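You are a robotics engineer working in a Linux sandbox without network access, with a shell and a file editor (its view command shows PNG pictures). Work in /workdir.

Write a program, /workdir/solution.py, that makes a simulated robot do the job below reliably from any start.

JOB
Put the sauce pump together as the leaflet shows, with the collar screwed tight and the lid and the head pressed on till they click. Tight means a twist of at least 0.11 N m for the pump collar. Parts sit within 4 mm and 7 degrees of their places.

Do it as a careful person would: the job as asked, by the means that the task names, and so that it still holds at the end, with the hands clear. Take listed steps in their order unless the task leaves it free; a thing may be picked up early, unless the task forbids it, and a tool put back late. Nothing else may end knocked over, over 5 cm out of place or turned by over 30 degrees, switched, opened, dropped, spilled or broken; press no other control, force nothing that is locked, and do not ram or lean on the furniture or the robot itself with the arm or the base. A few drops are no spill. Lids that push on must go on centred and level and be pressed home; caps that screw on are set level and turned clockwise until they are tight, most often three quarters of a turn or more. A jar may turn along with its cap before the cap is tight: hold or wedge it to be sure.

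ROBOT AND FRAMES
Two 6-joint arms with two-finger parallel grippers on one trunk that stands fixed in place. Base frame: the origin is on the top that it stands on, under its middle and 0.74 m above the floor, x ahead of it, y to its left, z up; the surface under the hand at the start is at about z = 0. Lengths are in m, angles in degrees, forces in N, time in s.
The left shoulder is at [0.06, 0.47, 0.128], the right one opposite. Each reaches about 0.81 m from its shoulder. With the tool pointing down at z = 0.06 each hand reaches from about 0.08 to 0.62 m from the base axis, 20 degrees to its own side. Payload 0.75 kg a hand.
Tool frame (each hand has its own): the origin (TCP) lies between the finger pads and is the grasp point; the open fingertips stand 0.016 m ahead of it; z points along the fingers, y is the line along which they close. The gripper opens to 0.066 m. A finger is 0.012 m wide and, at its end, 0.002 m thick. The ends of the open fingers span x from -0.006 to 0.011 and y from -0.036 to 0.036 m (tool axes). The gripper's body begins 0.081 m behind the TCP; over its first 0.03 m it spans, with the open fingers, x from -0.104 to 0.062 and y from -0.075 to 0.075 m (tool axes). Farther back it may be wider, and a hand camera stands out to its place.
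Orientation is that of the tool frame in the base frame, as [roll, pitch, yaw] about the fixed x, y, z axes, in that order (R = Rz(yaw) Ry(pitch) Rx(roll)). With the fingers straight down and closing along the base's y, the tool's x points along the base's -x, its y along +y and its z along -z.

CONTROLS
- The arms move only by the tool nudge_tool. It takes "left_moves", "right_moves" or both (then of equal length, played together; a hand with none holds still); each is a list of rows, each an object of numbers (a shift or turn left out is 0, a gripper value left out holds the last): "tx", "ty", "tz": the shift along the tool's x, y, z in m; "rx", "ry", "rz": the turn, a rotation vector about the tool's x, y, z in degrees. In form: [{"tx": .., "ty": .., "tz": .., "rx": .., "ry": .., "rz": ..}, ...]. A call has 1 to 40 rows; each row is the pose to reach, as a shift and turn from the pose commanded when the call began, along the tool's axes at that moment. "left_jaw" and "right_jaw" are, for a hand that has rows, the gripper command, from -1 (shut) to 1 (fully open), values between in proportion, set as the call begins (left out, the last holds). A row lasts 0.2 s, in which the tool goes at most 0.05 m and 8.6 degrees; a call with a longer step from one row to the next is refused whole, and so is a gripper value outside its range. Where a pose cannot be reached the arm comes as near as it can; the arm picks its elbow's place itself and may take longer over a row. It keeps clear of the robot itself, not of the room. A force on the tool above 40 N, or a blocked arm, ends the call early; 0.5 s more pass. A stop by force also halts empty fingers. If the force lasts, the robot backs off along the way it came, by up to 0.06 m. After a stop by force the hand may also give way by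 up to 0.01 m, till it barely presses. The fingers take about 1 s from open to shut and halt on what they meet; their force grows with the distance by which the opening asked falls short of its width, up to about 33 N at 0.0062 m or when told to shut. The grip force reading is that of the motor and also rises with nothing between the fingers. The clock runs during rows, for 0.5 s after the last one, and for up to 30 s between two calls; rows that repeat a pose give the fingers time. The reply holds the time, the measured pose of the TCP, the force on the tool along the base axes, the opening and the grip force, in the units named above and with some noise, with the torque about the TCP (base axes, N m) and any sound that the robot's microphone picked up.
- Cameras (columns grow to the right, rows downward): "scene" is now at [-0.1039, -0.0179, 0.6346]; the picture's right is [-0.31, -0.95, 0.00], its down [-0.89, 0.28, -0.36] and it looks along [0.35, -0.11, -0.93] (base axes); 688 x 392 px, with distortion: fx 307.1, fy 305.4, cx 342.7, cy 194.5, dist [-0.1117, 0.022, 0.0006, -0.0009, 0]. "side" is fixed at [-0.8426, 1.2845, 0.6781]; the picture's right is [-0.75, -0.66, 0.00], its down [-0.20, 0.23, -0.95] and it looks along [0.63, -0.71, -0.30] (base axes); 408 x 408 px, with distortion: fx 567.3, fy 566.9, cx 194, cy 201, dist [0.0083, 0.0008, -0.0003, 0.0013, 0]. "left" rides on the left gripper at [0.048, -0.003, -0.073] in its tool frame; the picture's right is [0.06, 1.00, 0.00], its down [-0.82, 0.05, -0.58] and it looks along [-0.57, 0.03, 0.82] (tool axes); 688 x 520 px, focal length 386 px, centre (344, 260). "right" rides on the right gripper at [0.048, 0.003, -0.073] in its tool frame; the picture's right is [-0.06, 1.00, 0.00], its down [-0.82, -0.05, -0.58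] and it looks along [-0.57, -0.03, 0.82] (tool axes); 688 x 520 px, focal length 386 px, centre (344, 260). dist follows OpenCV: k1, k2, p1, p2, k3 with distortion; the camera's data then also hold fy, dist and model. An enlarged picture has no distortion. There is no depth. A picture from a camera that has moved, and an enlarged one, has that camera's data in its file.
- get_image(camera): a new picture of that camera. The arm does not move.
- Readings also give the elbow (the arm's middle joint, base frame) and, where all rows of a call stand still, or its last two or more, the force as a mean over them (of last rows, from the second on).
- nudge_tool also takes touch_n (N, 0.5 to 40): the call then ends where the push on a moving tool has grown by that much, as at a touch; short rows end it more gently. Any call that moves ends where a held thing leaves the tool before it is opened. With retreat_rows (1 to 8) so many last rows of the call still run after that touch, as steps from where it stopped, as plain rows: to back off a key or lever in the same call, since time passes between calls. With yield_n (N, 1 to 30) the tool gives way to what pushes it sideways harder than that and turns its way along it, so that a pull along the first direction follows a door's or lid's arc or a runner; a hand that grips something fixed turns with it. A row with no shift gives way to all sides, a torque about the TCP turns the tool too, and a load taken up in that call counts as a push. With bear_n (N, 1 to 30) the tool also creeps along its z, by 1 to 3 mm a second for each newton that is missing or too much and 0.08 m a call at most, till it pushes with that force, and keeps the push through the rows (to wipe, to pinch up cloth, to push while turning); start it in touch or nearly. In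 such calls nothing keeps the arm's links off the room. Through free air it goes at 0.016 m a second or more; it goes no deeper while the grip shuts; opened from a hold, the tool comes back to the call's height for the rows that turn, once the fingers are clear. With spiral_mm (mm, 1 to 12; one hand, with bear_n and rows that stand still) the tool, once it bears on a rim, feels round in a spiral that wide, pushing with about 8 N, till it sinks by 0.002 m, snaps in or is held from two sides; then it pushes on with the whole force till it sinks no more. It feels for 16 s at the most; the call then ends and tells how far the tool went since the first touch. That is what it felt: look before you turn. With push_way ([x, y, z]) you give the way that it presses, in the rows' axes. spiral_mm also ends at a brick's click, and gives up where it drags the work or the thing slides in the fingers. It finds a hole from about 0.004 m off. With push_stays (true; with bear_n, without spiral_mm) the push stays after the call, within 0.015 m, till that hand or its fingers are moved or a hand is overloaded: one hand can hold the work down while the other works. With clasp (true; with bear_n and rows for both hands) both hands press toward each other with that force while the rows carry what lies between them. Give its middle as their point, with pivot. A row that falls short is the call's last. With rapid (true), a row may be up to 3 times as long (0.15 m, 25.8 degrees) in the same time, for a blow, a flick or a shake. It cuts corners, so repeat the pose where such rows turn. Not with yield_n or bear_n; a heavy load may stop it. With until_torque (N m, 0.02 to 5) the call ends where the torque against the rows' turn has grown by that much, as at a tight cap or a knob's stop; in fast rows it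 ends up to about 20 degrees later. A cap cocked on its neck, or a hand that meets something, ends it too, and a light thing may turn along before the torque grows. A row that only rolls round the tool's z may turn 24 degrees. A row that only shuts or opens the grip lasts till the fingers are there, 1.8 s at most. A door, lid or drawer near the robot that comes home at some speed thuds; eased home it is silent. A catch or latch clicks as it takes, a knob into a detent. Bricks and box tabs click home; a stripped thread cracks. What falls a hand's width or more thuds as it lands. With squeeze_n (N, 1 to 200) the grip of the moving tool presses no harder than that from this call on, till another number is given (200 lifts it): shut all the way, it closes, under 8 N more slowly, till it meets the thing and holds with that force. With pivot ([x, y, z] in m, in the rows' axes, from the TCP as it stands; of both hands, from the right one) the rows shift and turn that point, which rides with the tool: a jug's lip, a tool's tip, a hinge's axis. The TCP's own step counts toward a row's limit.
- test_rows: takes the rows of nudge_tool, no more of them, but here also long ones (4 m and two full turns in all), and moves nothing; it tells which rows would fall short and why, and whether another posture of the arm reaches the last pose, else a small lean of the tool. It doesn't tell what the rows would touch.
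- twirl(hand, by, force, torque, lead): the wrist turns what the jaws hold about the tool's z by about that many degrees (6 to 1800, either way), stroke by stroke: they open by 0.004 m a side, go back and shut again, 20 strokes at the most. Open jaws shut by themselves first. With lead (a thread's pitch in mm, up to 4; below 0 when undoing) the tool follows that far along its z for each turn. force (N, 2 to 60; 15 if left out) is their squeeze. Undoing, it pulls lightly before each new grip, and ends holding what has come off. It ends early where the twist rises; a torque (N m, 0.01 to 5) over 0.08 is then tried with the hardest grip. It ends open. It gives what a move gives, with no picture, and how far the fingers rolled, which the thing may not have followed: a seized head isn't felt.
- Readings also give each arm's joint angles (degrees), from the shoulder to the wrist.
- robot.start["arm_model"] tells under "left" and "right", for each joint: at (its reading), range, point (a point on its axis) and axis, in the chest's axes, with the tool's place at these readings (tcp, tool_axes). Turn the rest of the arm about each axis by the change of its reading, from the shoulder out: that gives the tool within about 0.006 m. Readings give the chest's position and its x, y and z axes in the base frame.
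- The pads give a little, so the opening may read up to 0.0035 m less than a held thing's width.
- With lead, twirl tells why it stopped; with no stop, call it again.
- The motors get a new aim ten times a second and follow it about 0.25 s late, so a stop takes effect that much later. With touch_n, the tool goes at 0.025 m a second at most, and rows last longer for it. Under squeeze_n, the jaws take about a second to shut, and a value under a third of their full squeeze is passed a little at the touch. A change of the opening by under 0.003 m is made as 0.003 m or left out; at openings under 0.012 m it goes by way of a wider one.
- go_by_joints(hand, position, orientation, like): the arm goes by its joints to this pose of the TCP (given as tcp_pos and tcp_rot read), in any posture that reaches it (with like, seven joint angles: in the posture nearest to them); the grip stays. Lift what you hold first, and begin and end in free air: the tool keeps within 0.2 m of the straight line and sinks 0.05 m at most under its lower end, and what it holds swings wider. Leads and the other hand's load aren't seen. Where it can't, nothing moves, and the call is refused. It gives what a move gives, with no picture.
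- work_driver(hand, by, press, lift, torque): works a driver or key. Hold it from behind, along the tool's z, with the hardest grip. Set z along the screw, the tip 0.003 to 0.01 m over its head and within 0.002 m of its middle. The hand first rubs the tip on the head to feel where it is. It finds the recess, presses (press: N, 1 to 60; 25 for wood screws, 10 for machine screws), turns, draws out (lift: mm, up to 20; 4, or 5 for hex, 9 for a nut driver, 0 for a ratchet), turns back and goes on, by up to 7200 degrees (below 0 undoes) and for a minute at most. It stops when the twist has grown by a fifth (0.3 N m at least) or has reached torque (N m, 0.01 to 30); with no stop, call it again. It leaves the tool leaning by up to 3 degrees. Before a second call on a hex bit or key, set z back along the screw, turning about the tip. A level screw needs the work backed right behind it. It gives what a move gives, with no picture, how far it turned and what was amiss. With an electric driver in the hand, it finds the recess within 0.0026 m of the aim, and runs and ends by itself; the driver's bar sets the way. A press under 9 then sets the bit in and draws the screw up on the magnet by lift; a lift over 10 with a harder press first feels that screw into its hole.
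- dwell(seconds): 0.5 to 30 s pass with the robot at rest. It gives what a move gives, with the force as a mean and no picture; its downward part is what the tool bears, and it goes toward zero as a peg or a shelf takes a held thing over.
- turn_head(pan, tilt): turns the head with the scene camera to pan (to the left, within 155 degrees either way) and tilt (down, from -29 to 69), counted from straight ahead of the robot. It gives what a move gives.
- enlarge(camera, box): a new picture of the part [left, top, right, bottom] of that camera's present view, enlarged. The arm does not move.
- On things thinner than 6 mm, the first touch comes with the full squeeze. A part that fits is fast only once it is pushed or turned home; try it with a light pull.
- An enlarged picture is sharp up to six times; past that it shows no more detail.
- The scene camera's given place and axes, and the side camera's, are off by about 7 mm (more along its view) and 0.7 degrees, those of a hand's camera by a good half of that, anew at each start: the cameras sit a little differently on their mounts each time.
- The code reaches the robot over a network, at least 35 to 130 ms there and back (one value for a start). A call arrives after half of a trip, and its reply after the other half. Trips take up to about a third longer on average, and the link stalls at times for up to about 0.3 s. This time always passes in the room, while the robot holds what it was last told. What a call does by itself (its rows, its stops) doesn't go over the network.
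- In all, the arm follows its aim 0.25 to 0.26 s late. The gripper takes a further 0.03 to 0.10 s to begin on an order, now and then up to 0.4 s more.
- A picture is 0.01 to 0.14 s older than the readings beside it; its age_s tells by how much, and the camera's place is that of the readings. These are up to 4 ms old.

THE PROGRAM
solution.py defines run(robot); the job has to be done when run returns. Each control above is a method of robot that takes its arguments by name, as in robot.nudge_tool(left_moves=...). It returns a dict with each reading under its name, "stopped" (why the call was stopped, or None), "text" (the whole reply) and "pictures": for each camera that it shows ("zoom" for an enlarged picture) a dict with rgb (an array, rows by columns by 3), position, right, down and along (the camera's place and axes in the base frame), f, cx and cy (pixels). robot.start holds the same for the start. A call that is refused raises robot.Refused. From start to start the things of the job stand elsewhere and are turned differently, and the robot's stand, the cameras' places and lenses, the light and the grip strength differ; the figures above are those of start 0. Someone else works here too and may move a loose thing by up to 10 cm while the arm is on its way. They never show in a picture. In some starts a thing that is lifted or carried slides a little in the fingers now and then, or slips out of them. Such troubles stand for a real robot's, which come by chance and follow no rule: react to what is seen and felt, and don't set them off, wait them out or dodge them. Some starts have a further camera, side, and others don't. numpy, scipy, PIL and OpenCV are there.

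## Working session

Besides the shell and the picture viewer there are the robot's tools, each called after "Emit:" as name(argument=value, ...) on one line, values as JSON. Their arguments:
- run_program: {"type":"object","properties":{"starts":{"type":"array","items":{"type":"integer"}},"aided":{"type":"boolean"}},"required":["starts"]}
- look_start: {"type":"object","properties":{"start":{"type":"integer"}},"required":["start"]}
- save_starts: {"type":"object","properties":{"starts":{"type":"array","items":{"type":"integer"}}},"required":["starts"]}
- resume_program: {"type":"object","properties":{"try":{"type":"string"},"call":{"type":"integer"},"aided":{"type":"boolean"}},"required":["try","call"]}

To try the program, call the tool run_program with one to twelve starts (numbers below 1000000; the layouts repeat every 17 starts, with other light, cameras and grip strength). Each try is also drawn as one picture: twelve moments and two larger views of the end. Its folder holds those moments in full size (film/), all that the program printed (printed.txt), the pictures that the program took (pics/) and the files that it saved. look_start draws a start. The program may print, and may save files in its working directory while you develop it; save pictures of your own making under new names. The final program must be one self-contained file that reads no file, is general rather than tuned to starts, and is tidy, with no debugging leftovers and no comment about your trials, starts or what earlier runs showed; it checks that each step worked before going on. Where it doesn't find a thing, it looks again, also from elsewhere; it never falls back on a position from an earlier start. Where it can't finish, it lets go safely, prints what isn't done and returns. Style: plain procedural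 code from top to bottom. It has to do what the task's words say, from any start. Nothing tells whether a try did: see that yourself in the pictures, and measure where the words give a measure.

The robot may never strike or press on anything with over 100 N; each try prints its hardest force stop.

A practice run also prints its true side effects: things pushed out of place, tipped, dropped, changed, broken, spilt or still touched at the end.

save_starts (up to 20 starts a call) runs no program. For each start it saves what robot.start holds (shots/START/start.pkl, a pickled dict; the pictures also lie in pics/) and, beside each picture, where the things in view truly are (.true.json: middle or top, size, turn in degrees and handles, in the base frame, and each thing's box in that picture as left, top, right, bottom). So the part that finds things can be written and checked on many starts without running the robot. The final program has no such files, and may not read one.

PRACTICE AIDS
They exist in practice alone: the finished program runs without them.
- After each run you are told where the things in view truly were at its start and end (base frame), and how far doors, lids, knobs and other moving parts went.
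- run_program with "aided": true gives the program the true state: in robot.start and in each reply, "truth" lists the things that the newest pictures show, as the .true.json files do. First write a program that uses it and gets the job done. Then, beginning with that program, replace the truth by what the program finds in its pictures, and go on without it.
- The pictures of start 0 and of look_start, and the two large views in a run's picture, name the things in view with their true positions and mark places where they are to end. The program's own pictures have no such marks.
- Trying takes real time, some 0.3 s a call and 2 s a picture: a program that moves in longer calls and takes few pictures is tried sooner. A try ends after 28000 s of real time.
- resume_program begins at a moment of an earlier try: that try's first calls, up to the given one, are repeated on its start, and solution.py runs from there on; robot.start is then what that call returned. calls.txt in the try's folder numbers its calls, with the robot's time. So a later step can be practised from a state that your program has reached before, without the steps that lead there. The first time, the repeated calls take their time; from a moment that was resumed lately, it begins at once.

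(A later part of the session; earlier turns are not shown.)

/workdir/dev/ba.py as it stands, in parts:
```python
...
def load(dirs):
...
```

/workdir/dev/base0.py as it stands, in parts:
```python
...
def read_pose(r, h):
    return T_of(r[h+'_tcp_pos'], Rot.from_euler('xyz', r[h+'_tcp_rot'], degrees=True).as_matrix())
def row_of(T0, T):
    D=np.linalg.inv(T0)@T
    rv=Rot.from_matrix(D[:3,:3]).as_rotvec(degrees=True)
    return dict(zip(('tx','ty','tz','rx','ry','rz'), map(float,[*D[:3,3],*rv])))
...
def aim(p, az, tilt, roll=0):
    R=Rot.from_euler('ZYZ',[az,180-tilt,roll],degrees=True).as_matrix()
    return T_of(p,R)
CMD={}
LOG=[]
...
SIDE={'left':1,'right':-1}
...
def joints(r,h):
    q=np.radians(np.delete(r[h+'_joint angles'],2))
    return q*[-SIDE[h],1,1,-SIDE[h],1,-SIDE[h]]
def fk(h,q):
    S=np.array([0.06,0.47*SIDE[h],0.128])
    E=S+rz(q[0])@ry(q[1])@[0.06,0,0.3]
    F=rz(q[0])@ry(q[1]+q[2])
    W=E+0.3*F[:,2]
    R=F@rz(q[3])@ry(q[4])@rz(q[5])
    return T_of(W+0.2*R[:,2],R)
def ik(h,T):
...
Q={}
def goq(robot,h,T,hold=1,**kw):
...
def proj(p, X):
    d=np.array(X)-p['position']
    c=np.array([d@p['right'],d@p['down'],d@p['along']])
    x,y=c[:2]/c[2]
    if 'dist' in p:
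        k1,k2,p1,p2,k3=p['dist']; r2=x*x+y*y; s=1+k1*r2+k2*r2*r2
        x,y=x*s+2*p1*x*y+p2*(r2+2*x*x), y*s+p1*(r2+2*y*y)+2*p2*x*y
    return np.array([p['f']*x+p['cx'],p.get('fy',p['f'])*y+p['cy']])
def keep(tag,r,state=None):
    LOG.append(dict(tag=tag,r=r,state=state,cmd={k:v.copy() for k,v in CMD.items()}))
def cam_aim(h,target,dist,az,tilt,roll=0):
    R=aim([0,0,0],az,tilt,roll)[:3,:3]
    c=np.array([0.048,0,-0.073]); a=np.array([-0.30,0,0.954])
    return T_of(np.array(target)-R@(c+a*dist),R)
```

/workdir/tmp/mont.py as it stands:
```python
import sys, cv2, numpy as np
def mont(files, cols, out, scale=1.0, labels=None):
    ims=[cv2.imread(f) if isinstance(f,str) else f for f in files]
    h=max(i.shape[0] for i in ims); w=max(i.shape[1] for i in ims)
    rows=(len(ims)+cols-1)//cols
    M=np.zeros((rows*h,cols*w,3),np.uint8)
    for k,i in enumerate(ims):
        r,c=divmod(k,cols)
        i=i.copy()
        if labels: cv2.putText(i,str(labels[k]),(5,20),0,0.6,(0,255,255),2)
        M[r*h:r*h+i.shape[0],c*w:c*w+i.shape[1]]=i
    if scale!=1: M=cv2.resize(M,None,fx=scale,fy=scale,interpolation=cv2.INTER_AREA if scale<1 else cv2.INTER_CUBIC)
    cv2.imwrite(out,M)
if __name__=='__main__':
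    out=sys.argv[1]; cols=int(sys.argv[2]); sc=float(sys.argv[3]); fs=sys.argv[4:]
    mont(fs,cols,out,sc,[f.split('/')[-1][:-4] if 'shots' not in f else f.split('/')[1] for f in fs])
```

View /workdir/tmp/a.png

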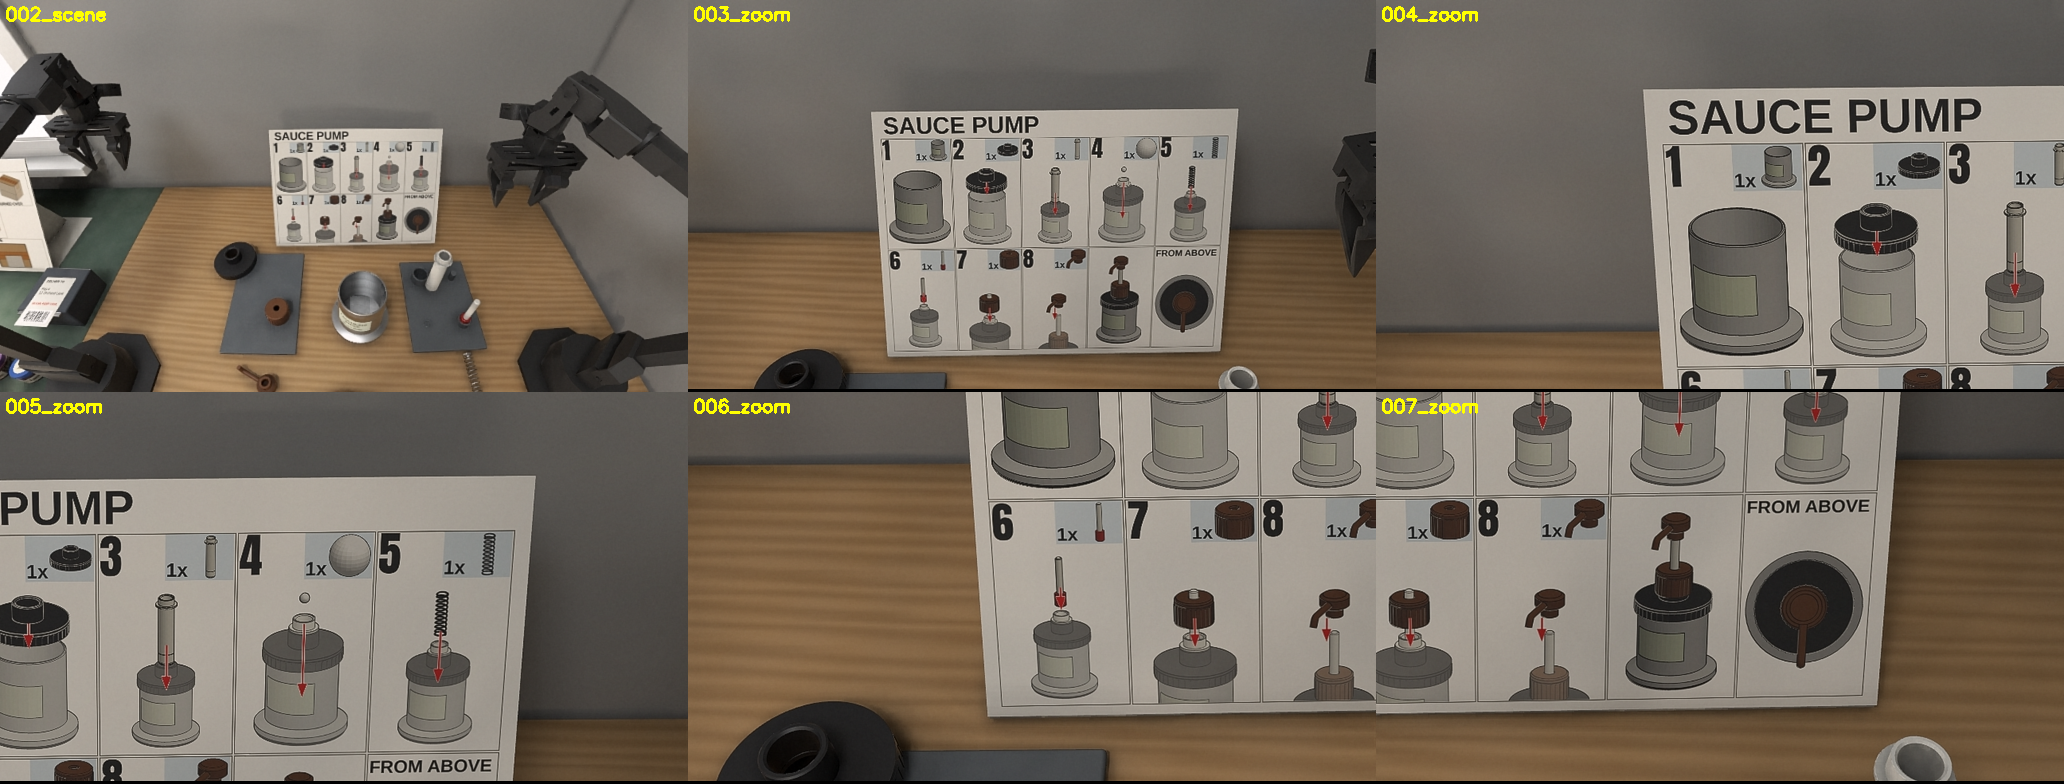

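View /workdir/tmp/b.png

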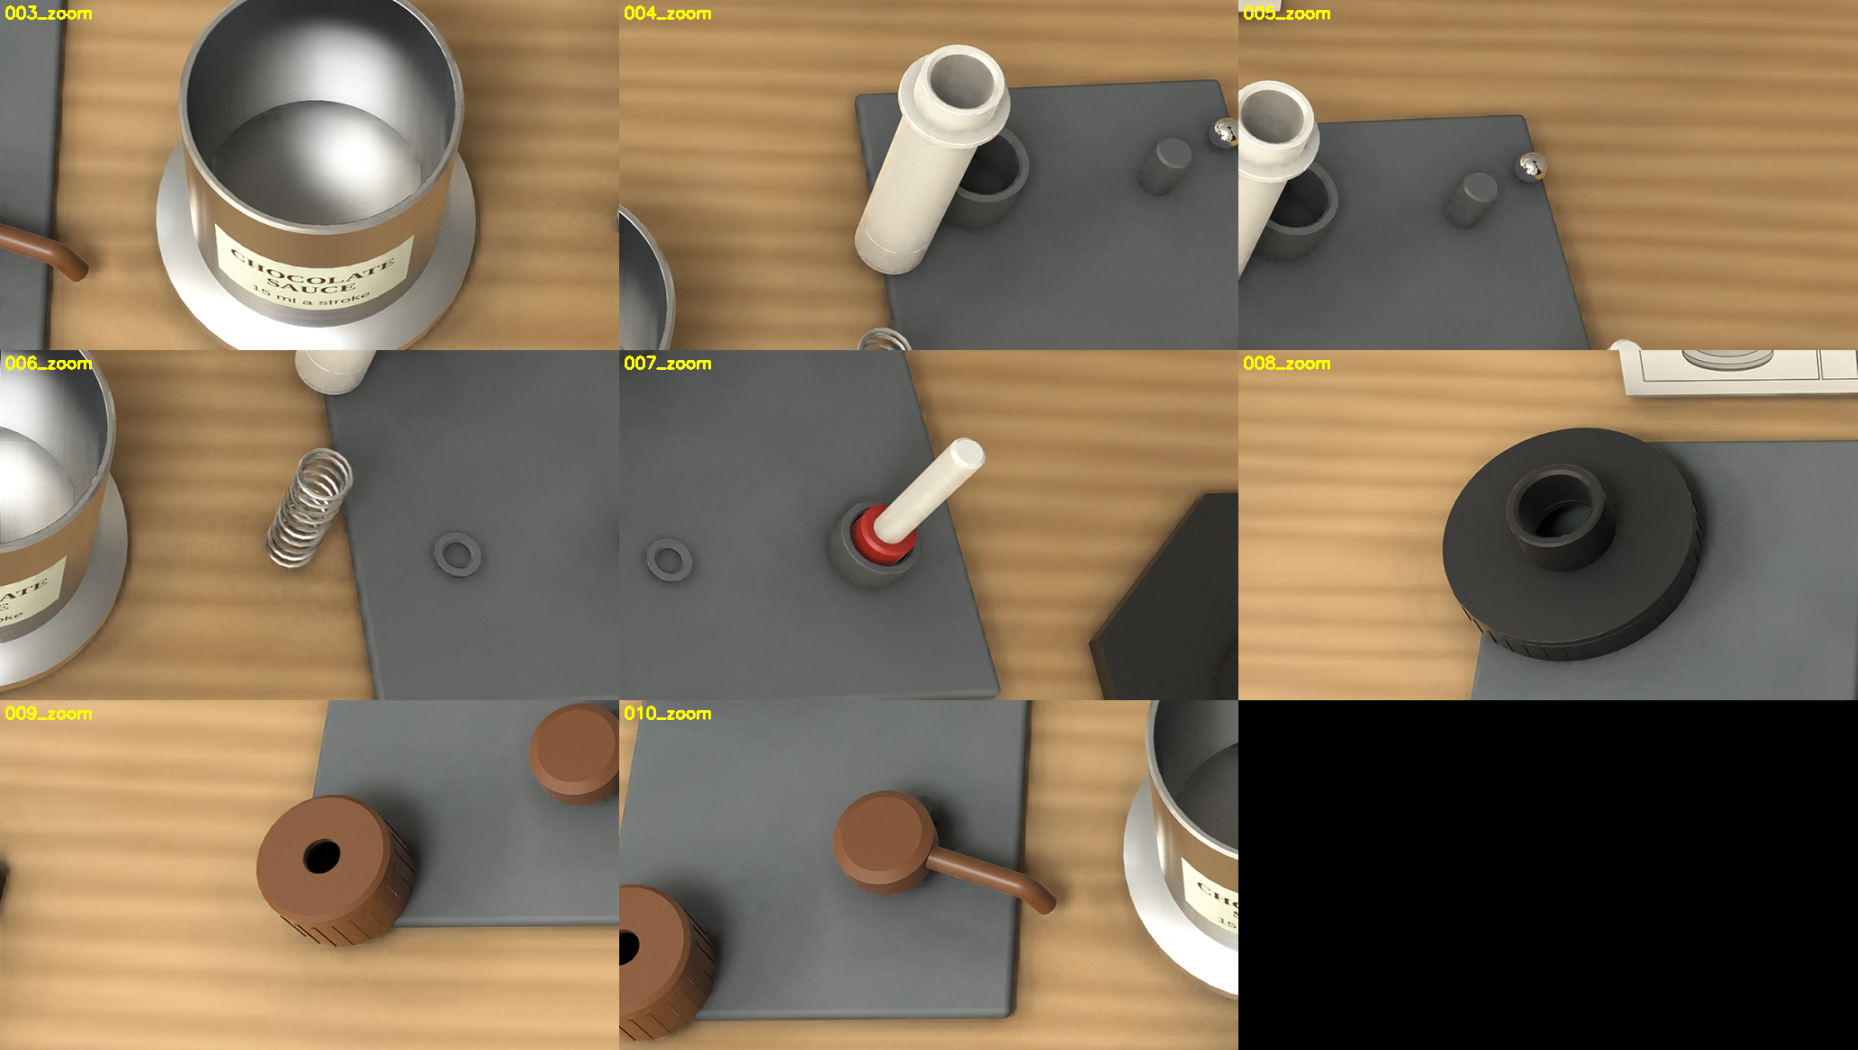

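```bash
cd /workdir; df -h . | tail -1
cat dev/base0.py > solution.py; cat >> solution.py <<'EOF'
def ok(h,T):
    qs=[q for q in ik(h,T) if q[4]>np.radians(22)]
    if not qs: return False
    q=qs[0]
    if q[1]<np.radians(-20) or abs(q[3])>1.6: return False
    for k in np.linspace(0,1,12):
        X=fk(h,Q[h]+(q-Q[h])*k)
        P=X@np.array([[0,0,0.016,1],[-0.104,0,-0.08,1],[-0.104,0,-0.13,1],[0.03,0.075,-0.08,1],[0.03,-0.075,-0.08,1],[0.06,0,-0.08,1],[0,0,-0.2,1]]).T
        if P[2].min()<0.175 or P[0].max()>XM[0] or np.hypot(P[0],P[1]).min()<0.12: return False
    return True
XM=[0.4]
def slim(r): return {k:v for k,v in r.items() if k!='pictures'}
def run(robot):
    s=robot.start; t=time.time()
    for h in ('left','right'): CMD[h]=read_pose(s,h); Q[h]=joints(s,h)
    tr={t['name']:np.array(t['centre']) for t in s['truth']}
    XM[0]=tr['sauce pump leaflet'][0]-0.02
    r=robot.turn_head(pan=0,tilt=62)
    for h in ('left','right'):
        T=aim([0.3,0.42*SIDE[h],0.28],-20*SIDE[h],10); st=goq(robot,h,T)
        st=robot.go_by_joints(hand=h,position=list(map(float,T[:3,3])),orientation=list(map(float,Rot.from_matrix(T[:3,:3]).as_euler('xyz',degrees=True))),like=st[h+'_joint angles']); keep('anchor',st)
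    r=robot.get_image(camera='scene'); keep('scene',r,st)
    for v in (20,144,262):
        for u in (118,341):
            keep('tile',robot.enlarge(camera='scene', box=[u,v,u+229,v+130]),st)
    rng=np.random.default_rng(0)
    for h in ('right','left'):
        for n in range(4):
            for k in range(3000):
                az=-SIDE[h]*70+rng.uniform(-50,50); tilt=rng.uniform(5,60); roll=rng.choice([0,0,180])+rng.uniform(-40,40)
                T=cam_aim(h,tr['sauce pot']+[0,0,0.02],rng.uniform(0.22,0.32),az,tilt,roll)
                if ok(h,T): break
            else: print('none'); continue
            st=goq(robot,h,T)
            if st['stopped']: print(st['text']); return
            keep('hand '+h,robot.get_image(camera=h),st)
            if h=='right':
                u,v=proj(r['pictures']['scene'],(T@[0,0,-0.08,1])[:3]); u=np.clip(u,115,573); v=np.clip(v,66,326)
                if int(tr['sauce pot'][0]*1000)==205: keep('grip',robot.enlarge(camera='scene', box=[int(u-114),int(v-65),int(u+115),int(v+65)]),st)
        q=Q[h].copy()
        for k in range(10):
            q=Q[h]+np.radians(rng.uniform(-1,1,6)*[1,1,1,1.5,1.5,1.5])
            X=fk(h,q); st=robot.nudge_tool(**{h+'_moves':[row_of(CMD[h],X)]*2}); CMD[h]=X; keep('servo '+h,slim(st),q)
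        keep('servo '+h,slim(robot.dwell(seconds=2)),q)
        st=goq(robot,h,aim([0.3,0.42*SIDE[h],0.28],-20*SIDE[h],10)); keep('park '+h,st)
    print(time.time()-t)
    pickle.dump(LOG,open('log.pkl','wb'))
EOF
```

```text
/dev/vda        252G  2.0G   80G   3% /
```

Emit:
run_program(starts=[0,1,2,3,4,5,6,7,8,9,10,11], aided=true)

```text
start 0: the program crashed; ended at 32 s after 32 calls; force stops 0; side effects: none; picture: runs/008_start0/film.png
truly, at the start (base frame, m): sauce pot middle [0.213, -0.044, 0.059], turned -116.0 degrees; pump barrel middle [0.28, -0.217, 0.073], turned -38.0 degrees; valve ball middle [0.237, -0.319, 0.007], turned 14.0 degrees; pump spring middle [0.083, -0.262, 0.01], turned -89.0 degrees; pump plunger middle [0.19, -0.27, 0.058], turned -90.0 degrees; pot lid middle [0.354, 0.262, 0.025], turned 166.0 degrees; pump collar middle [0.214, 0.135, 0.026], turned -112.0 degrees; pump head middle [0.081, 0.163, 0.016], turned -26.0 degrees; sauce pump works board middle [0.24, -0.23, 0.017], turned -90.0 degrees; label feeder middle [0.226, 0.64, 0.038], turned -90.0 degrees; sauce pump leaflet middle [0.503, -0.043, 0.133], turned -89.0 degrees; sauce pump cap board middle [0.255, 0.17, 0.009], turned -90.0 degrees
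truly, at the end (base frame, m): sauce pot middle [0.213, -0.044, 0.059], turned -116.0 degrees; pump barrel middle [0.28, -0.217, 0.073], turned -38.0 degrees; pump spring middle [0.083, -0.262, 0.01], turned -89.0 degrees; pump plunger middle [0.19, -0.27, 0.058], turned -90.0 degrees; pot lid middle [0.354, 0.262, 0.025], turned 166.0 degrees; pump collar middle [0.214, 0.135, 0.026], turned -112.0 degrees; pump head middle [0.081, 0.163, 0.016], turned -26.0 degrees; sauce pump works board middle [0.24, -0.23, 0.017], turned -90.0 degrees; sauce pump leaflet middle [0.503, -0.043, 0.133], turned -89.0 degrees; label feeder middle [0.226, 0.64, 0.038], turned -90.0 degrees; sauce pump cap board middle [0.255, 0.17, 0.009], turned -90.0 degrees
DEV right [64.4 -5.5 92.7  7.1 80.   0. ] [-0.7 -0.3  2.3  0.1 -1.  -0.6] None
Traceback (most recent call last):
  File "solution.py", line 130, in run
    st=goq(robot,h,aim([0.3,0.42*SIDE[h],0.28],-20*SIDE[h],10)); keep('park '+h,st)
  File "solution.py", line 66, in goq
    r=robot.nudge_tool(**{h+'_moves':[row_of(CMD[h],X) for X in c]},**kw)
Refused: row 1 steps farther than a row can; nothing moved

start 1: the program ran to its end; ended at 60 s after 56 calls; force stops 0; side effects: none; picture: runs/008_start1/film.png
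truly, at the start (base frame, m): sauce pot middle [0.205, -0.033, 0.059], turned 126.0 degrees; pump barrel middle [0.33, -0.182, 0.073], turned 55.0 degrees; valve ball middle [0.238, -0.274, 0.015], turned 43.0 degrees; pump spring middle [0.273, -0.284, 0.046], turned -174.0 degrees; pump plunger middle [0.196, -0.282, 0.058], turned -81.0 degrees; pot lid middle [0.316, 0.193, 0.028], turned 73.0 degrees; pump collar middle [0.133, 0.21, 0.026], turned 162.0 degrees; pump head middle [0.147, 0.126, 0.024], turned -111.0 degrees; sauce pump leaflet middle [0.504, 0.02, 0.133], turned -91.0 degrees; sauce pump cap board middle [0.255, 0.17, 0.009], turned -90.0 degrees; sauce pump works board middle [0.239, -0.235, 0.017], turned -81.0 degrees
truly, at the end (base frame, m): sauce pot middle [0.205, -0.033, 0.059], turned 126.0 degrees; pump barrel middle [0.33, -0.182, 0.073], turned 55.0 degrees; valve ball middle [0.238, -0.274, 0.015], turned 43.0 degrees; pump spring middle [0.273, -0.284, 0.046], turned -174.0 degrees; pump plunger middle [0.196, -0.282, 0.058], turned -81.0 degrees; pot lid middle [0.316, 0.193, 0.028], turned 73.0 degrees; pump collar middle [0.133, 0.21, 0.026], turned 162.0 degrees; pump head middle [0.147, 0.126, 0.024], turned -111.0 degrees; label feeder middle [0.226, 0.64, 0.038], turned -90.0 degrees; sauce pump works board middle [0.239, -0.235, 0.017], turned -81.0 degrees; sauce pump cap board middle [0.255, 0.17, 0.009], turned -90.0 degrees
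43.09334635734558

start 2: the program crashed; ended at 31 s after 32 calls; force stops 0; side effects: none; picture: runs/008_start2/film.png
truly, at the start (base frame, m): sauce pot middle [0.183, -0.05, 0.059], turned -68.0 degrees; pump barrel middle [0.209, -0.176, 0.073], turned 159.0 degrees; valve ball middle [0.342, -0.293, 0.015], turned 113.0 degrees; pump spring middle [0.213, -0.348, 0.01], turned -178.0 degrees; pump plunger middle [0.19, -0.27, 0.058], turned -90.0 degrees; pot lid middle [0.298, 0.118, 0.028], turned 106.0 degrees; pump collar middle [0.163, 0.265, 0.023], turned 131.0 degrees; pump head middle [0.087, 0.176, 0.013], turned -131.0 degrees; label feeder middle [0.226, 0.64, 0.038], turned -90.0 degrees; sauce pump works board middle [0.24, -0.23, 0.017], turned -90.0 degrees; sauce pump cap board middle [0.255, 0.17, 0.009], turned -90.0 degrees; sauce pump leaflet middle [0.502, -0.021, 0.133], turned -91.0 degrees
truly, at the end (base frame, m): sauce pot middle [0.183, -0.05, 0.059], turned -68.0 degrees; pump barrel middle [0.209, -0.176, 0.073], turned 159.0 degrees; pump spring middle [0.213, -0.348, 0.01], turned -178.0 degrees; pump plunger middle [0.19, -0.27, 0.058], turned -90.0 degrees; pot lid middle [0.298, 0.118, 0.028], turned 106.0 degrees; pump collar middle [0.163, 0.265, 0.023], turned 131.0 degrees; pump head middle [0.087, 0.176, 0.013], turned -131.0 degrees; sauce pump works board middle [0.24, -0.23, 0.017], turned -90.0 degrees; sauce pump leaflet middle [0.502, -0.021, 0.133], turned -91.0 degrees; label feeder middle [0.226, 0.64, 0.038], turned -90.0 degrees; sauce pump cap board middle [0.255, 0.17, 0.009], turned -90.0 degrees
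Traceback (most recent call last):
  File "solution.py", line 130, in run
    st=goq(robot,h,aim([0.3,0.42*SIDE[h],0.28],-20*SIDE[h],10)); keep('park '+h,st)
  File "solution.py", line 66, in goq
    r=robot.nudge_tool(**{h+'_moves':[row_of(CMD[h],X) for X in c]},**kw)
Refused: row 1 steps farther than a row can; nothing moved

start 3: the program crashed; ended at 33 s after 32 calls; force stops 0; side effects: none; picture: runs/008_start3/film.png
truly, at the start (base frame, m): sauce pot middle [0.202, -0.04, 0.059], turned -59.0 degrees; pump barrel middle [0.323, -0.07, 0.016], turned 179.0 degrees; valve ball middle [0.258, -0.201, 0.015], turned 40.0 degrees; pump spring middle [0.081, -0.273, 0.01], turned -90.0 degrees; pump plunger middle [0.19, -0.27, 0.058], turned -90.0 degrees; pot lid middle [0.321, 0.186, 0.028], turned -84.0 degrees; pump collar middle [0.22, 0.189, 0.026], turned -95.0 degrees; pump head middle [0.146, 0.326, 0.016], turned 78.0 degrees; sauce pump leaflet middle [0.501, 0.032, 0.133], turned -93.0 degrees; sauce pump cap board middle [0.255, 0.17, 0.009], turned -90.0 degrees; sauce pump works board middle [0.24, -0.23, 0.017], turned -90.0 degrees
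truly, at the end (base frame, m): sauce pot middle [0.202, -0.04, 0.059], turned -59.0 degrees; pump barrel middle [0.323, -0.07, 0.016], turned 179.0 degrees; valve ball middle [0.258, -0.201, 0.015], turned 40.0 degrees; pump spring middle [0.081, -0.273, 0.01], turned -90.0 degrees; pump plunger middle [0.19, -0.27, 0.058], turned -90.0 degrees; pot lid middle [0.321, 0.186, 0.028], turned -84.0 degrees; pump collar middle [0.22, 0.189, 0.026], turned -95.0 degrees; pump head middle [0.146, 0.326, 0.016], turned 78.0 degrees; sauce pump works board middle [0.24, -0.23, 0.017], turned -90.0 degrees; sauce pump leaflet middle [0.501, 0.032, 0.133], turned -93.0 degrees; label feeder middle [0.226, 0.64, 0.038], turned -90.0 degrees; sauce pump cap board middle [0.255, 0.17, 0.009], turned -90.0 degrees
Traceback (most recent call last):
  File "solution.py", line 130, in run
    st=goq(robot,h,aim([0.3,0.42*SIDE[h],0.28],-20*SIDE[h],10)); keep('park '+h,st)
  File "solution.py", line 66, in goq
    r=robot.nudge_tool(**{h+'_moves':[row_of(CMD[h],X) for X in c]},**kw)
Refused: row 1 steps farther than a row can; nothing moved

start 4: the program ran to its end; ended at 60 s after 52 calls; force stops 0; side effects: none; picture: runs/008_start4/film.png
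truly, at the start (base frame, m): sauce pot middle [0.262, -0.002, 0.059], turned 104.0 degrees; pump barrel middle [0.275, -0.115, 0.032], turned 25.0 degrees; valve ball middle [0.172, -0.32, 0.015], turned 6.0 degrees; pump spring middle [0.369, -0.119, 0.01], turned 153.0 degrees; pump plunger middle [0.203, -0.303, 0.058], turned -85.0 degrees; pot lid middle [0.315, 0.17, 0.028], turned -90.0 degrees; pump collar middle [0.117, 0.205, 0.023], turned 130.0 degrees; pump head middle [0.186, 0.128, 0.024], turned -90.0 degrees; sauce pump works board middle [0.249, -0.258, 0.017], turned -85.0 degrees; label feeder middle [0.226, 0.64, 0.038], turned -90.0 degrees; sauce pump leaflet middle [0.5, -0.107, 0.133], turned -92.0 degrees; sauce pump cap board middle [0.255, 0.17, 0.009], turned -90.0 degrees
truly, at the end (base frame, m): sauce pot middle [0.262, -0.002, 0.059], turned 104.0 degrees; pump barrel middle [0.275, -0.115, 0.032], turned 25.0 degrees; valve ball middle [0.172, -0.32, 0.015], turned 6.0 degrees; pump spring middle [0.369, -0.119, 0.01], turned 153.0 degrees; pump plunger middle [0.203, -0.303, 0.058], turned -85.0 degrees; pot lid middle [0.315, 0.17, 0.028], turned -90.0 degrees; pump collar middle [0.117, 0.205, 0.023], turned 130.0 degrees; pump head middle [0.186, 0.128, 0.024], turned -90.0 degrees; sauce pump works board middle [0.249, -0.258, 0.017], turned -85.0 degrees; label feeder middle [0.226, 0.64, 0.038], turned -90.0 degrees; sauce pump cap board middle [0.255, 0.17, 0.009], turned -90.0 degrees; sauce pump leaflet middle [0.5, -0.107, 0.133], turned -92.0 degrees
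33.638994216918945

start 5: the program ran to its end; ended at 62 s after 52 calls; force stops 0; side effects: none; picture: runs/008_start5/film.png
truly, at the start (base frame, m): sauce pot middle [0.236, -0.03, 0.059], turned 33.0 degrees; pump barrel middle [0.374, -0.257, 0.073], turned -113.0 degrees; valve ball middle [0.23, -0.23, 0.015], turned -23.0 degrees; pump spring middle [0.2, -0.177, 0.046], turned 49.0 degrees; pump plunger middle [0.24, -0.27, 0.058], turned -90.0 degrees; pot lid middle [0.378, 0.196, 0.028], turned -175.0 degrees; pump collar middle [0.206, 0.21, 0.026], turned -117.0 degrees; pump head middle [0.235, 0.128, 0.024], turned -90.0 degrees; sauce pump cap board middle [0.305, 0.17, 0.009], turned -90.0 degrees; sauce pump works board middle [0.29, -0.23, 0.017], turned -90.0 degrees; sauce pump leaflet middle [0.547, -0.163, 0.133], turned -83.0 degrees
truly, at the end (base frame, m): sauce pot middle [0.236, -0.03, 0.059], turned 33.0 degrees; pump barrel middle [0.374, -0.257, 0.073], turned -113.0 degrees; valve ball middle [0.23, -0.23, 0.015], turned -23.0 degrees; pump spring middle [0.2, -0.177, 0.046], turned 49.0 degrees; pump plunger middle [0.24, -0.27, 0.058], turned -90.0 degrees; pot lid middle [0.378, 0.196, 0.028], turned -175.0 degrees; pump collar middle [0.206, 0.21, 0.026], turned -117.0 degrees; pump head middle [0.235, 0.128, 0.024], turned -90.0 degrees; label feeder middle [0.276, 0.64, 0.038], turned -90.0 degrees; sauce pump works board middle [0.29, -0.23, 0.017], turned -90.0 degrees; sauce pump cap board middle [0.305, 0.17, 0.009], turned -90.0 degrees; sauce pump leaflet middle [0.547, -0.163, 0.133], turned -83.0 degrees
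34.755330324172974

start 6: the program ran to its end; ended at 64 s after 52 calls; force stops 0; side effects: none; picture: runs/008_start6/film.png
truly, at the start (base frame, m): sauce pot middle [0.219, -0.021, 0.059], turned -135.0 degrees; pump barrel middle [0.352, -0.196, 0.073], turned -164.0 degrees; valve ball middle [0.157, -0.317, 0.015], turned -111.0 degrees; pump spring middle [0.24, -0.316, 0.046], turned -35.0 degrees; pump plunger middle [0.204, -0.297, 0.058], turned -97.0 degrees; pot lid middle [0.293, 0.164, 0.028], turned -34.0 degrees; pump collar middle [0.161, 0.258, 0.024], turned 22.0 degrees; pump head middle [0.125, 0.143, 0.024], turned -108.0 degrees; sauce pump leaflet middle [0.502, -0.03, 0.133], turned -90.0 degrees; sauce pump cap board middle [0.255, 0.17, 0.009], turned -90.0 degrees; sauce pump works board middle [0.259, -0.263, 0.017], turned -97.0 degrees
truly, at the end (base frame, m): sauce pot middle [0.219, -0.021, 0.059], turned -135.0 degrees; pump barrel middle [0.352, -0.196, 0.073], turned -164.0 degrees; valve ball middle [0.157, -0.317, 0.015], turned -111.0 degrees; pump spring middle [0.24, -0.316, 0.046], turned -35.0 degrees; pump plunger middle [0.204, -0.297, 0.058], turned -97.0 degrees; pot lid middle [0.293, 0.164, 0.028], turned -34.0 degrees; pump collar middle [0.161, 0.258, 0.024], turned 22.0 degrees; pump head middle [0.125, 0.143, 0.024], turned -108.0 degrees; sauce pump works board middle [0.259, -0.263, 0.017], turned -97.0 degrees; label feeder middle [0.226, 0.64, 0.038], turned -90.0 degrees; sauce pump cap board middle [0.255, 0.17, 0.009], turned -90.0 degrees
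34.75296878814697

start 7: the program crashed; ended at 0 s after 0 calls; force stops 0; side effects: none; picture: runs/008_start7/film.png
truly, at the start (base frame, m): sauce pot middle [0.157, -0.035, 0.059], turned -39.0 degrees; pump barrel middle [0.246, -0.385, 0.016], turned 2.0 degrees; valve ball middle [0.157, -0.22, 0.015], turned -104.0 degrees; pump spring middle [-0.014, -0.137, 0.01], turned -107.0 degrees; pump plunger middle [0.09, -0.27, 0.058], turned -90.0 degrees; pot lid middle [0.197, 0.249, 0.028], turned 92.0 degrees; pump collar middle [0.037, 0.249, 0.023], turned -170.0 degrees; pump head middle [0.083, 0.12, 0.024], turned -164.0 degrees; label feeder middle [0.126, 0.64, 0.038], turned -90.0 degrees; sauce pump works board middle [0.14, -0.23, 0.017], turned -90.0 degrees
truly, at the end (base frame, m): sauce pot middle [0.157, -0.035, 0.059], turned -39.0 degrees; pump barrel middle [0.246, -0.385, 0.016], turned 2.0 degrees; valve ball middle [0.157, -0.22, 0.015], turned -104.0 degrees; pump spring middle [-0.014, -0.137, 0.01], turned -107.0 degrees; pump plunger middle [0.09, -0.27, 0.058], turned -90.0 degrees; pot lid middle [0.197, 0.249, 0.028], turned 92.0 degrees; pump collar middle [0.037, 0.249, 0.023], turned -170.0 degrees; pump head middle [0.083, 0.12, 0.024], turned -164.0 degrees; label feeder middle [0.126, 0.64, 0.038], turned -90.0 degrees; sauce pump works board middle [0.14, -0.23, 0.017], turned -90.0 degrees
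Traceback (most recent call last):
  File "solution.py", line 102, in run
    XM[0]=tr['sauce pump leaflet'][0]-0.02
          ~~^^^^^^^^^^^^^^^^^^^^^^
KeyError: 'sauce pump leaflet'

start 8: the program crashed; ended at 34 s after 32 calls; force stops 0; side effects: none; picture: runs/008_start8/film.png
truly, at the start (base frame, m): sauce pot middle [0.166, -0.043, 0.059], turned -171.0 degrees; pump barrel middle [0.318, -0.283, 0.073], turned -44.0 degrees; valve ball middle [0.233, -0.163, 0.015], turned 172.0 degrees; pump spring middle [0.295, -0.104, 0.01], turned -174.0 degrees; pump plunger middle [0.173, -0.26, 0.058], turned -94.0 degrees; pot lid middle [0.285, 0.228, 0.028], turned 10.0 degrees; pump collar middle [0.153, 0.258, 0.023], turned -44.0 degrees; pump head middle [0.128, 0.162, 0.024], turned -69.0 degrees; sauce pump leaflet middle [0.503, -0.015, 0.133], turned -89.0 degrees; sauce pump cap board middle [0.251, 0.156, 0.009], turned -95.0 degrees; sauce pump works board middle [0.226, -0.223, 0.017], turned -94.0 degrees
truly, at the end (base frame, m): sauce pot middle [0.166, -0.043, 0.059], turned -171.0 degrees; pump barrel middle [0.318, -0.283, 0.073], turned -44.0 degrees; valve ball middle [0.233, -0.163, 0.015], turned 172.0 degrees; pump spring middle [0.295, -0.104, 0.01], turned -174.0 degrees; pump plunger middle [0.173, -0.26, 0.058], turned -94.0 degrees; pot lid middle [0.285, 0.228, 0.028], turned 10.0 degrees; pump collar middle [0.153, 0.258, 0.023], turned -44.0 degrees; pump head middle [0.128, 0.162, 0.024], turned -69.0 degrees; sauce pump works board middle [0.226, -0.223, 0.017], turned -94.0 degrees; sauce pump leaflet middle [0.503, -0.015, 0.133], turned -89.0 degrees; label feeder middle [0.226, 0.64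, 0.038], turned -90.0 degrees; sauce pump cap board middle [0.251, 0.156, 0.009], turned -95.0 degrees
Traceback (most recent call last):
  File "solution.py", line 130, in run
    st=goq(robot,h,aim([0.3,0.42*SIDE[h],0.28],-20*SIDE[h],10)); keep('park '+h,st)
  File "solution.py", line 66, in goq
    r=robot.nudge_tool(**{h+'_moves':[row_of(CMD[h],X) for X in c]},**kw)
Refused: row 1 steps farther than a row can; nothing moved

start 9: the program crashed; ended at 31 s after 32 calls; force stops 0; side effects: none; picture: runs/008_start9/film.png
truly, at the start (base frame, m): sauce pot middle [0.184, -0.05, 0.059], turned 75.0 degrees; pump barrel middle [0.371, -0.384, 0.016], turned 20.0 degrees; valve ball middle [0.09, -0.221, 0.007], turned 25.0 degrees; pump spring middle [0.152, -0.174, 0.046], turned -57.0 degrees; pump plunger middle [0.19, -0.27, 0.058], turned -90.0 degrees; pot lid middle [0.315, 0.17, 0.028], turned -90.0 degrees; pump collar middle [0.137, 0.207, 0.026], turned -62.0 degrees; pump head middle [0.126, 0.116, 0.024], turned -79.0 degrees; label feeder middle [0.226, 0.64, 0.038], turned -90.0 degrees; sauce pump works board middle [0.24, -0.23, 0.017], turned -90.0 degrees; sauce pump cap board middle [0.255, 0.17, 0.009], turned -90.0 degrees; sauce pump leaflet middle [0.497, -0.049, 0.133], turned -90.0 degrees
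truly, at the end (base frame, m): sauce pot middle [0.184, -0.05, 0.059], turned 75.0 degrees; pump barrel middle [0.371, -0.384, 0.016], turned 20.0 degrees; valve ball middle [0.09, -0.221, 0.007], turned 25.0 degrees; pump spring middle [0.152, -0.174, 0.046], turned -57.0 degrees; pump plunger middle [0.19, -0.27, 0.058], turned -90.0 degrees; pot lid middle [0.315, 0.17, 0.028], turned -90.0 degrees; pump collar middle [0.137, 0.207, 0.026], turned -62.0 degrees; pump head middle [0.126, 0.116, 0.024], turned -79.0 degrees; sauce pump works board middle [0.24, -0.23, 0.017], turned -90.0 degrees; sauce pump leaflet middle [0.497, -0.049, 0.133], turned -90.0 degrees; label feeder middle [0.226, 0.64, 0.038], turned -90.0 degrees; sauce pump cap board middle [0.255, 0.17, 0.009], turned -90.0 degrees
Traceback (most recent call last):
  File "solution.py", line 130, in run
    st=goq(robot,h,aim([0.3,0.42*SIDE[h],0.28],-20*SIDE[h],10)); keep('park '+h,st)
  File "solution.py", line 66, in goq
    r=robot.nudge_tool(**{h+'_moves':[row_of(CMD[h],X) for X in c]},**kw)
Refused: row 1 steps farther than a row can; nothing moved

start 10: the program crashed; ended at 0 s after 0 calls; force stops 0; side effects: none; picture: runs/008_start10/film.png
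truly, at the start (base frame, m): sauce pot middle [0.227, -0.056, 0.059], turned -15.0 degrees; pump barrel middle [0.313, -0.304, 0.073], turned 114.0 degrees; pump spring middle [0.153, -0.232, 0.046], turned 146.0 degrees; pump plunger middle [0.179, -0.286, 0.058], turned -92.0 degrees; pot lid middle [0.311, 0.203, 0.028], turned 12.0 degrees; pump collar middle [0.354, 0.079, 0.024], turned -19.0 degrees; pump head middle [0.265, 0.038, 0.016], turned -59.0 degrees; label feeder middle [0.226, 0.64, 0.038], turned -90.0 degrees; sauce pump works board middle [0.23, -0.248, 0.017], turned -92.0 degrees; sauce pump cap board middle [0.255, 0.17, 0.009], turned -90.0 degrees
truly, at the end (base frame, m): sauce pot middle [0.227, -0.056, 0.059], turned -15.0 degrees; pump barrel middle [0.313, -0.304, 0.073], turned 114.0 degrees; pump spring middle [0.153, -0.232, 0.046], turned 146.0 degrees; pump plunger middle [0.179, -0.286, 0.058], turned -92.0 degrees; pot lid middle [0.311, 0.203, 0.028], turned 12.0 degrees; pump collar middle [0.354, 0.079, 0.024], turned -19.0 degrees; pump head middle [0.265, 0.038, 0.016], turned -59.0 degrees; label feeder middle [0.226, 0.64, 0.038], turned -90.0 degrees; sauce pump works board middle [0.23, -0.248, 0.017], turned -92.0 degrees; sauce pump cap board middle [0.255, 0.17, 0.009], turned -90.0 degrees
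Traceback (most recent call last):
  File "solution.py", line 102, in run
    XM[0]=tr['sauce pump leaflet'][0]-0.02
          ~~^^^^^^^^^^^^^^^^^^^^^^
KeyError: 'sauce pump leaflet'

start 11: the program crashed; ended at 57 s after 52 calls; force stops 0; side effects: none; picture: runs/008_start11/film.png
truly, at the start (base frame, m): sauce pot middle [0.259, -0.029, 0.059], turned 170.0 degrees; pump barrel middle [0.325, -0.204, 0.073], turned 106.0 degrees; valve ball middle [0.123, -0.2, 0.015], turned 38.0 degrees; pump spring middle [0.182, -0.114, 0.01], turned 26.0 degrees; pump plunger middle [0.194, -0.273, 0.058], turned -79.0 degrees; pot lid middle [0.303, 0.246, 0.028], turned 110.0 degrees; pump collar middle [0.173, 0.246, 0.026], turned 86.0 degrees; pump head middle [0.06, 0.155, 0.016], turned -8.0 degrees; sauce pump leaflet middle [0.503, 0.005, 0.133], turned -89.0 degrees; sauce pump cap board middle [0.255, 0.17, 0.009], turned -90.0 degrees; sauce pump works board middle [0.236, -0.224, 0.017], turned -79.0 degrees
truly, at the end (base frame, m): sauce pot middle [0.259, -0.029, 0.059], turned 170.0 degrees; pump barrel middle [0.325, -0.204, 0.073], turned 106.0 degrees; valve ball middle [0.123, -0.2, 0.015], turned 38.0 degrees; pump spring middle [0.182, -0.114, 0.01], turned 26.0 degrees; pump plunger middle [0.194, -0.273, 0.058], turned -79.0 degrees; pot lid middle [0.303, 0.246, 0.028], turned 110.0 degrees; pump collar middle [0.173, 0.246, 0.026], turned 86.0 degrees; pump head middle [0.06, 0.155, 0.016], turned -8.0 degrees; sauce pump leaflet middle [0.503, 0.005, 0.133], turned -89.0 degrees; sauce pump works board middle [0.236, -0.224, 0.017], turned -79.0 degrees; sauce pump cap board middle [0.255, 0.17, 0.009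], turned -90.0 degrees
Traceback (most recent call last):
  File "solution.py", line 130, in run
    st=goq(robot,h,aim([0.3,0.42*SIDE[h],0.28],-20*SIDE[h],10)); keep('park '+h,st)
  File "solution.py", line 66, in goq
    r=robot.nudge_tool(**{h+'_moves':[row_of(CMD[h],X) for X in c]},**kw)
Refused: row 1 steps farther than a row can; nothing moved
```

```bash
ls /workdir/runs
```

```text
002_start0
003_start0
003_start13
004_start13
005_start1
006_start1
006_start18
008_start0
008_start1
008_start10
008_start11
008_start2
008_start3
008_start4
008_start5
008_start6
008_start7
008_start8
008_start9
```

```bash
cd /workdir; python3 - <<'EOF'
s=open('solution.py').read()
s=s.replace("XM[0]=tr['sauce pump leaflet'][0]-0.02","XM[0]=tr['sauce pump works board'][0]+0.24")
s=s.replace("keep('servo '+h,slim(robot.dwell(seconds=2)),q)","keep('servo '+h,slim(robot.dwell(seconds=2)),q); Q[h]=q")
open('solution.py','w').write(s)
EOF
cat > dev/fric.py <<'EOF'
import sys; sys.path[:0]=['/workdir/dev']
from base0 import *
np.set_printoptions(precision=2,suppress=True,linewidth=170)
for s in (1,5):
  L=pickle.load(open(f'/workdir/runs/008_start{s}/log.pkl','rb'))
  for h in ('right',):
    print(s,h)
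    pq=None
    for e in L:
        if e['tag'] in('hand '+h,'park '+h): 
            q=joints(e['state'] or e['r'],h); c=[x for x in ik(h,e['cmd'][h]) if x[4]>0][0]
        elif e['tag']=='servo '+h: q=joints(e['r'],h); c=e['state']
        else: continue
        if pq is not None: print(e['tag'][:5],'dq',np.degrees(q-pq),'lag',np.degrees(c-q))
        pq=q
print(L[0]['r']['text'])
EOF
python3 dev/fric.py; python3 tmp/mont.py tmp/a.png 2 1 $(ls runs/008_start1/pics/*zoom.png | tail -4)
```

```text
1 right
hand  dq [-21.1   0.1  16.9  31.1  -7.7  -3.7] lag [-0.18 -0.46  0.01  0.6   0.04 -0.19]
hand  dq [ 27.5   6.1 -21.3 -32.2  10.6  68.1] lag [ 0.2  -0.35 -1.45 -0.1   0.59  0.48]
hand  dq [ 19.2 -14.   19.1 -24.2 -14.5   8.1] lag [ 0.4  -1.25  0.14 -0.33 -0.02  0.5 ]
servo dq [0.  0.  0.  1.5 1.4 0.2] lag [ 0.69 -1.02 -0.09 -0.34  0.02  0.86]
servo dq [ 0.1 -0.1  0.  -2.4 -0.5 -0.1] lag [ 0.6  -0.78 -0.08 -0.53 -0.25  0.48]
servo dq [-0.1  0.   0.9  2.  -1.1  0.2] lag [ 0.02 -1.18  0.02 -0.13 -0.25  0.41]
servo dq [ 0.  -0.2  0.  -1.2  1.1 -0.9] lag [ 0.04 -0.77 -1.08 -0.56  0.25  0.28]
servo dq [ 0.3 -0.7  0.   0.5 -1.2  2. ] lag [ 0.34 -1.09 -0.1   0.13 -0.5   0.23]
servo dq [-0.6 -0.1 -0.1 -0.5  0.9 -1.6] lag [-0.19 -0.48 -1.36 -0.38  0.27 -0.11]
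servo dq [ 0.   0.  -0.1 -1.2 -0.4  0. ] lag [-0.2  -0.35 -1.16 -0.26  0.02  0.1 ]
servo dq [ 0.9  0.1  0.1  0.7 -0.8  0.9] lag [ 0.14 -0.86  0.22 -0.14 -0.6   0.19]
servo dq [0.9 0.  0.5 0.  0.4 0.4] lag [-0.25 -0.37 -0.25  0.27 -0.04 -0.24]
servo dq [ 0.   0.9 -0.2  0.8  0.2 -0.2] lag [-0.11 -0.26 -1.04  0.24 -0.03 -0.31]
servo dq [ 0.   0.  -0.1  0.   0.   0. ] lag [-0.11 -0.26 -0.94  0.24 -0.03 -0.31]
park  dq [-76.3  -8.4  -5.3  18.9  25.9 -20. ] lag [-0.18 -0.87 -0.76  0.06 -0.04 -0.02]
5 right
hand  dq [-19.1   1.1  16.1  29.5  -7.1  -1.3] lag [-0.49 -0.24 -0.3   0.66  0.33 -0.39]
hand  dq [ 25.9   4.5 -20.2 -31.4  10.   66.1] lag [ 0.09 -0.35 -1.22  0.08  0.41  0.1 ]
hand  dq [ 16.8 -16.   22.2 -22.2 -17.9   5.1] lag [ 0.44 -1.02 -0.33 -0.34  0.13  0.45]
servo dq [0.4 0.  0.1 1.2 1.5 0.8] lag [ 0.34 -0.79 -0.66 -0.05  0.08  0.2 ]
servo dq [ 0.1  0.   0.  -2.3 -0.6 -0.3] lag [ 0.24 -0.64 -0.65 -0.34 -0.1   0.02]
servo dq [ 0.   0.   0.5  1.9 -1.1  0.1] lag [-0.44 -1.04 -0.15  0.16 -0.09  0.06]
servo dq [-0.2  0.  -0.4 -1.3  1.6 -1. ] lag [-0.21 -0.83 -0.85 -0.17 -0.1   0.03]
servo dq [ 0.1 -0.7  0.1  1.2 -1.6  1.5] lag [ 0.29 -1.15  0.04 -0.18 -0.45  0.48]
servo dq [-0.7 -0.1 -0.5 -0.8  1.5 -1.4] lag [-0.14 -0.54 -0.83 -0.39 -0.28 -0.06]
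servo dq [ 0.   0.   0.  -1.3 -0.9  0. ] lag [-0.15 -0.41 -0.73 -0.17 -0.03  0.14]
servo dq [ 0.6  0.   0.7  0.8 -0.9  0.7] lag [ 0.49 -0.82  0.06 -0.15 -0.55  0.43]
servo dq [0.5 0.1 0.2 0.4 0.4 0.2] lag [ 0.5  -0.44 -0.12 -0.14  0.01  0.21]
servo dq [0.4 0.7 0.  0.6 0.1 0. ] lag [ 0.23 -0.12 -1.11  0.03  0.13 -0.07]
servo dq [ 0.   0.1 -0.1  0.   0.   0. ] lag [ 0.23 -0.22 -1.01  0.03  0.13 -0.07]
park  dq [-69.1  -9.8  -4.2  15.8  28.2 -12.5] lag [-0.38 -0.77 -0.76  0.16 -0.14 -0.22]
clock: 5.6
left_tcp_pos: [0.2992, 0.4218, 0.2765]
left_tcp_rot: [-179.8, 9.6, 160.0]
left_ft_force: [-0.5, 2.1, -1.3]
left_moment: [-0.1, -0.08, -0.12]
left_width: 0.066
left_finger_force: 0.1
left_joint angles: [9.8, -27.2, 0.0, 107.3, 1.9, 90.5, -10.1]
left_elbow: [-0.023, 0.4841, 0.4221]
right_tcp_pos: [0.3123, -0.2793, 0.3061]
right_tcp_rot: [-179.5, -0.7, -179.8]
right_ft_force: [1.2, 1.0, 2.0]
right_moment: [-0.05, 0.07, -0.03]
right_width: 0.066
right_finger_force: 0.1
right_joint angles: [37.1, -5.9, 0.0, 81.8, 0.1, 105.0, 36.9]
right_elbow: [0.0823, -0.453, 0.4331]
chest position: [0.0001, -0.0001, 0.1278]
chest axes: [[1.0, 0.0, 0.0], [0.0, 1.0, 0.0], [0.0, 0.0, 1.0]]
head pan, tilt: [0.0, 62.0]
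```

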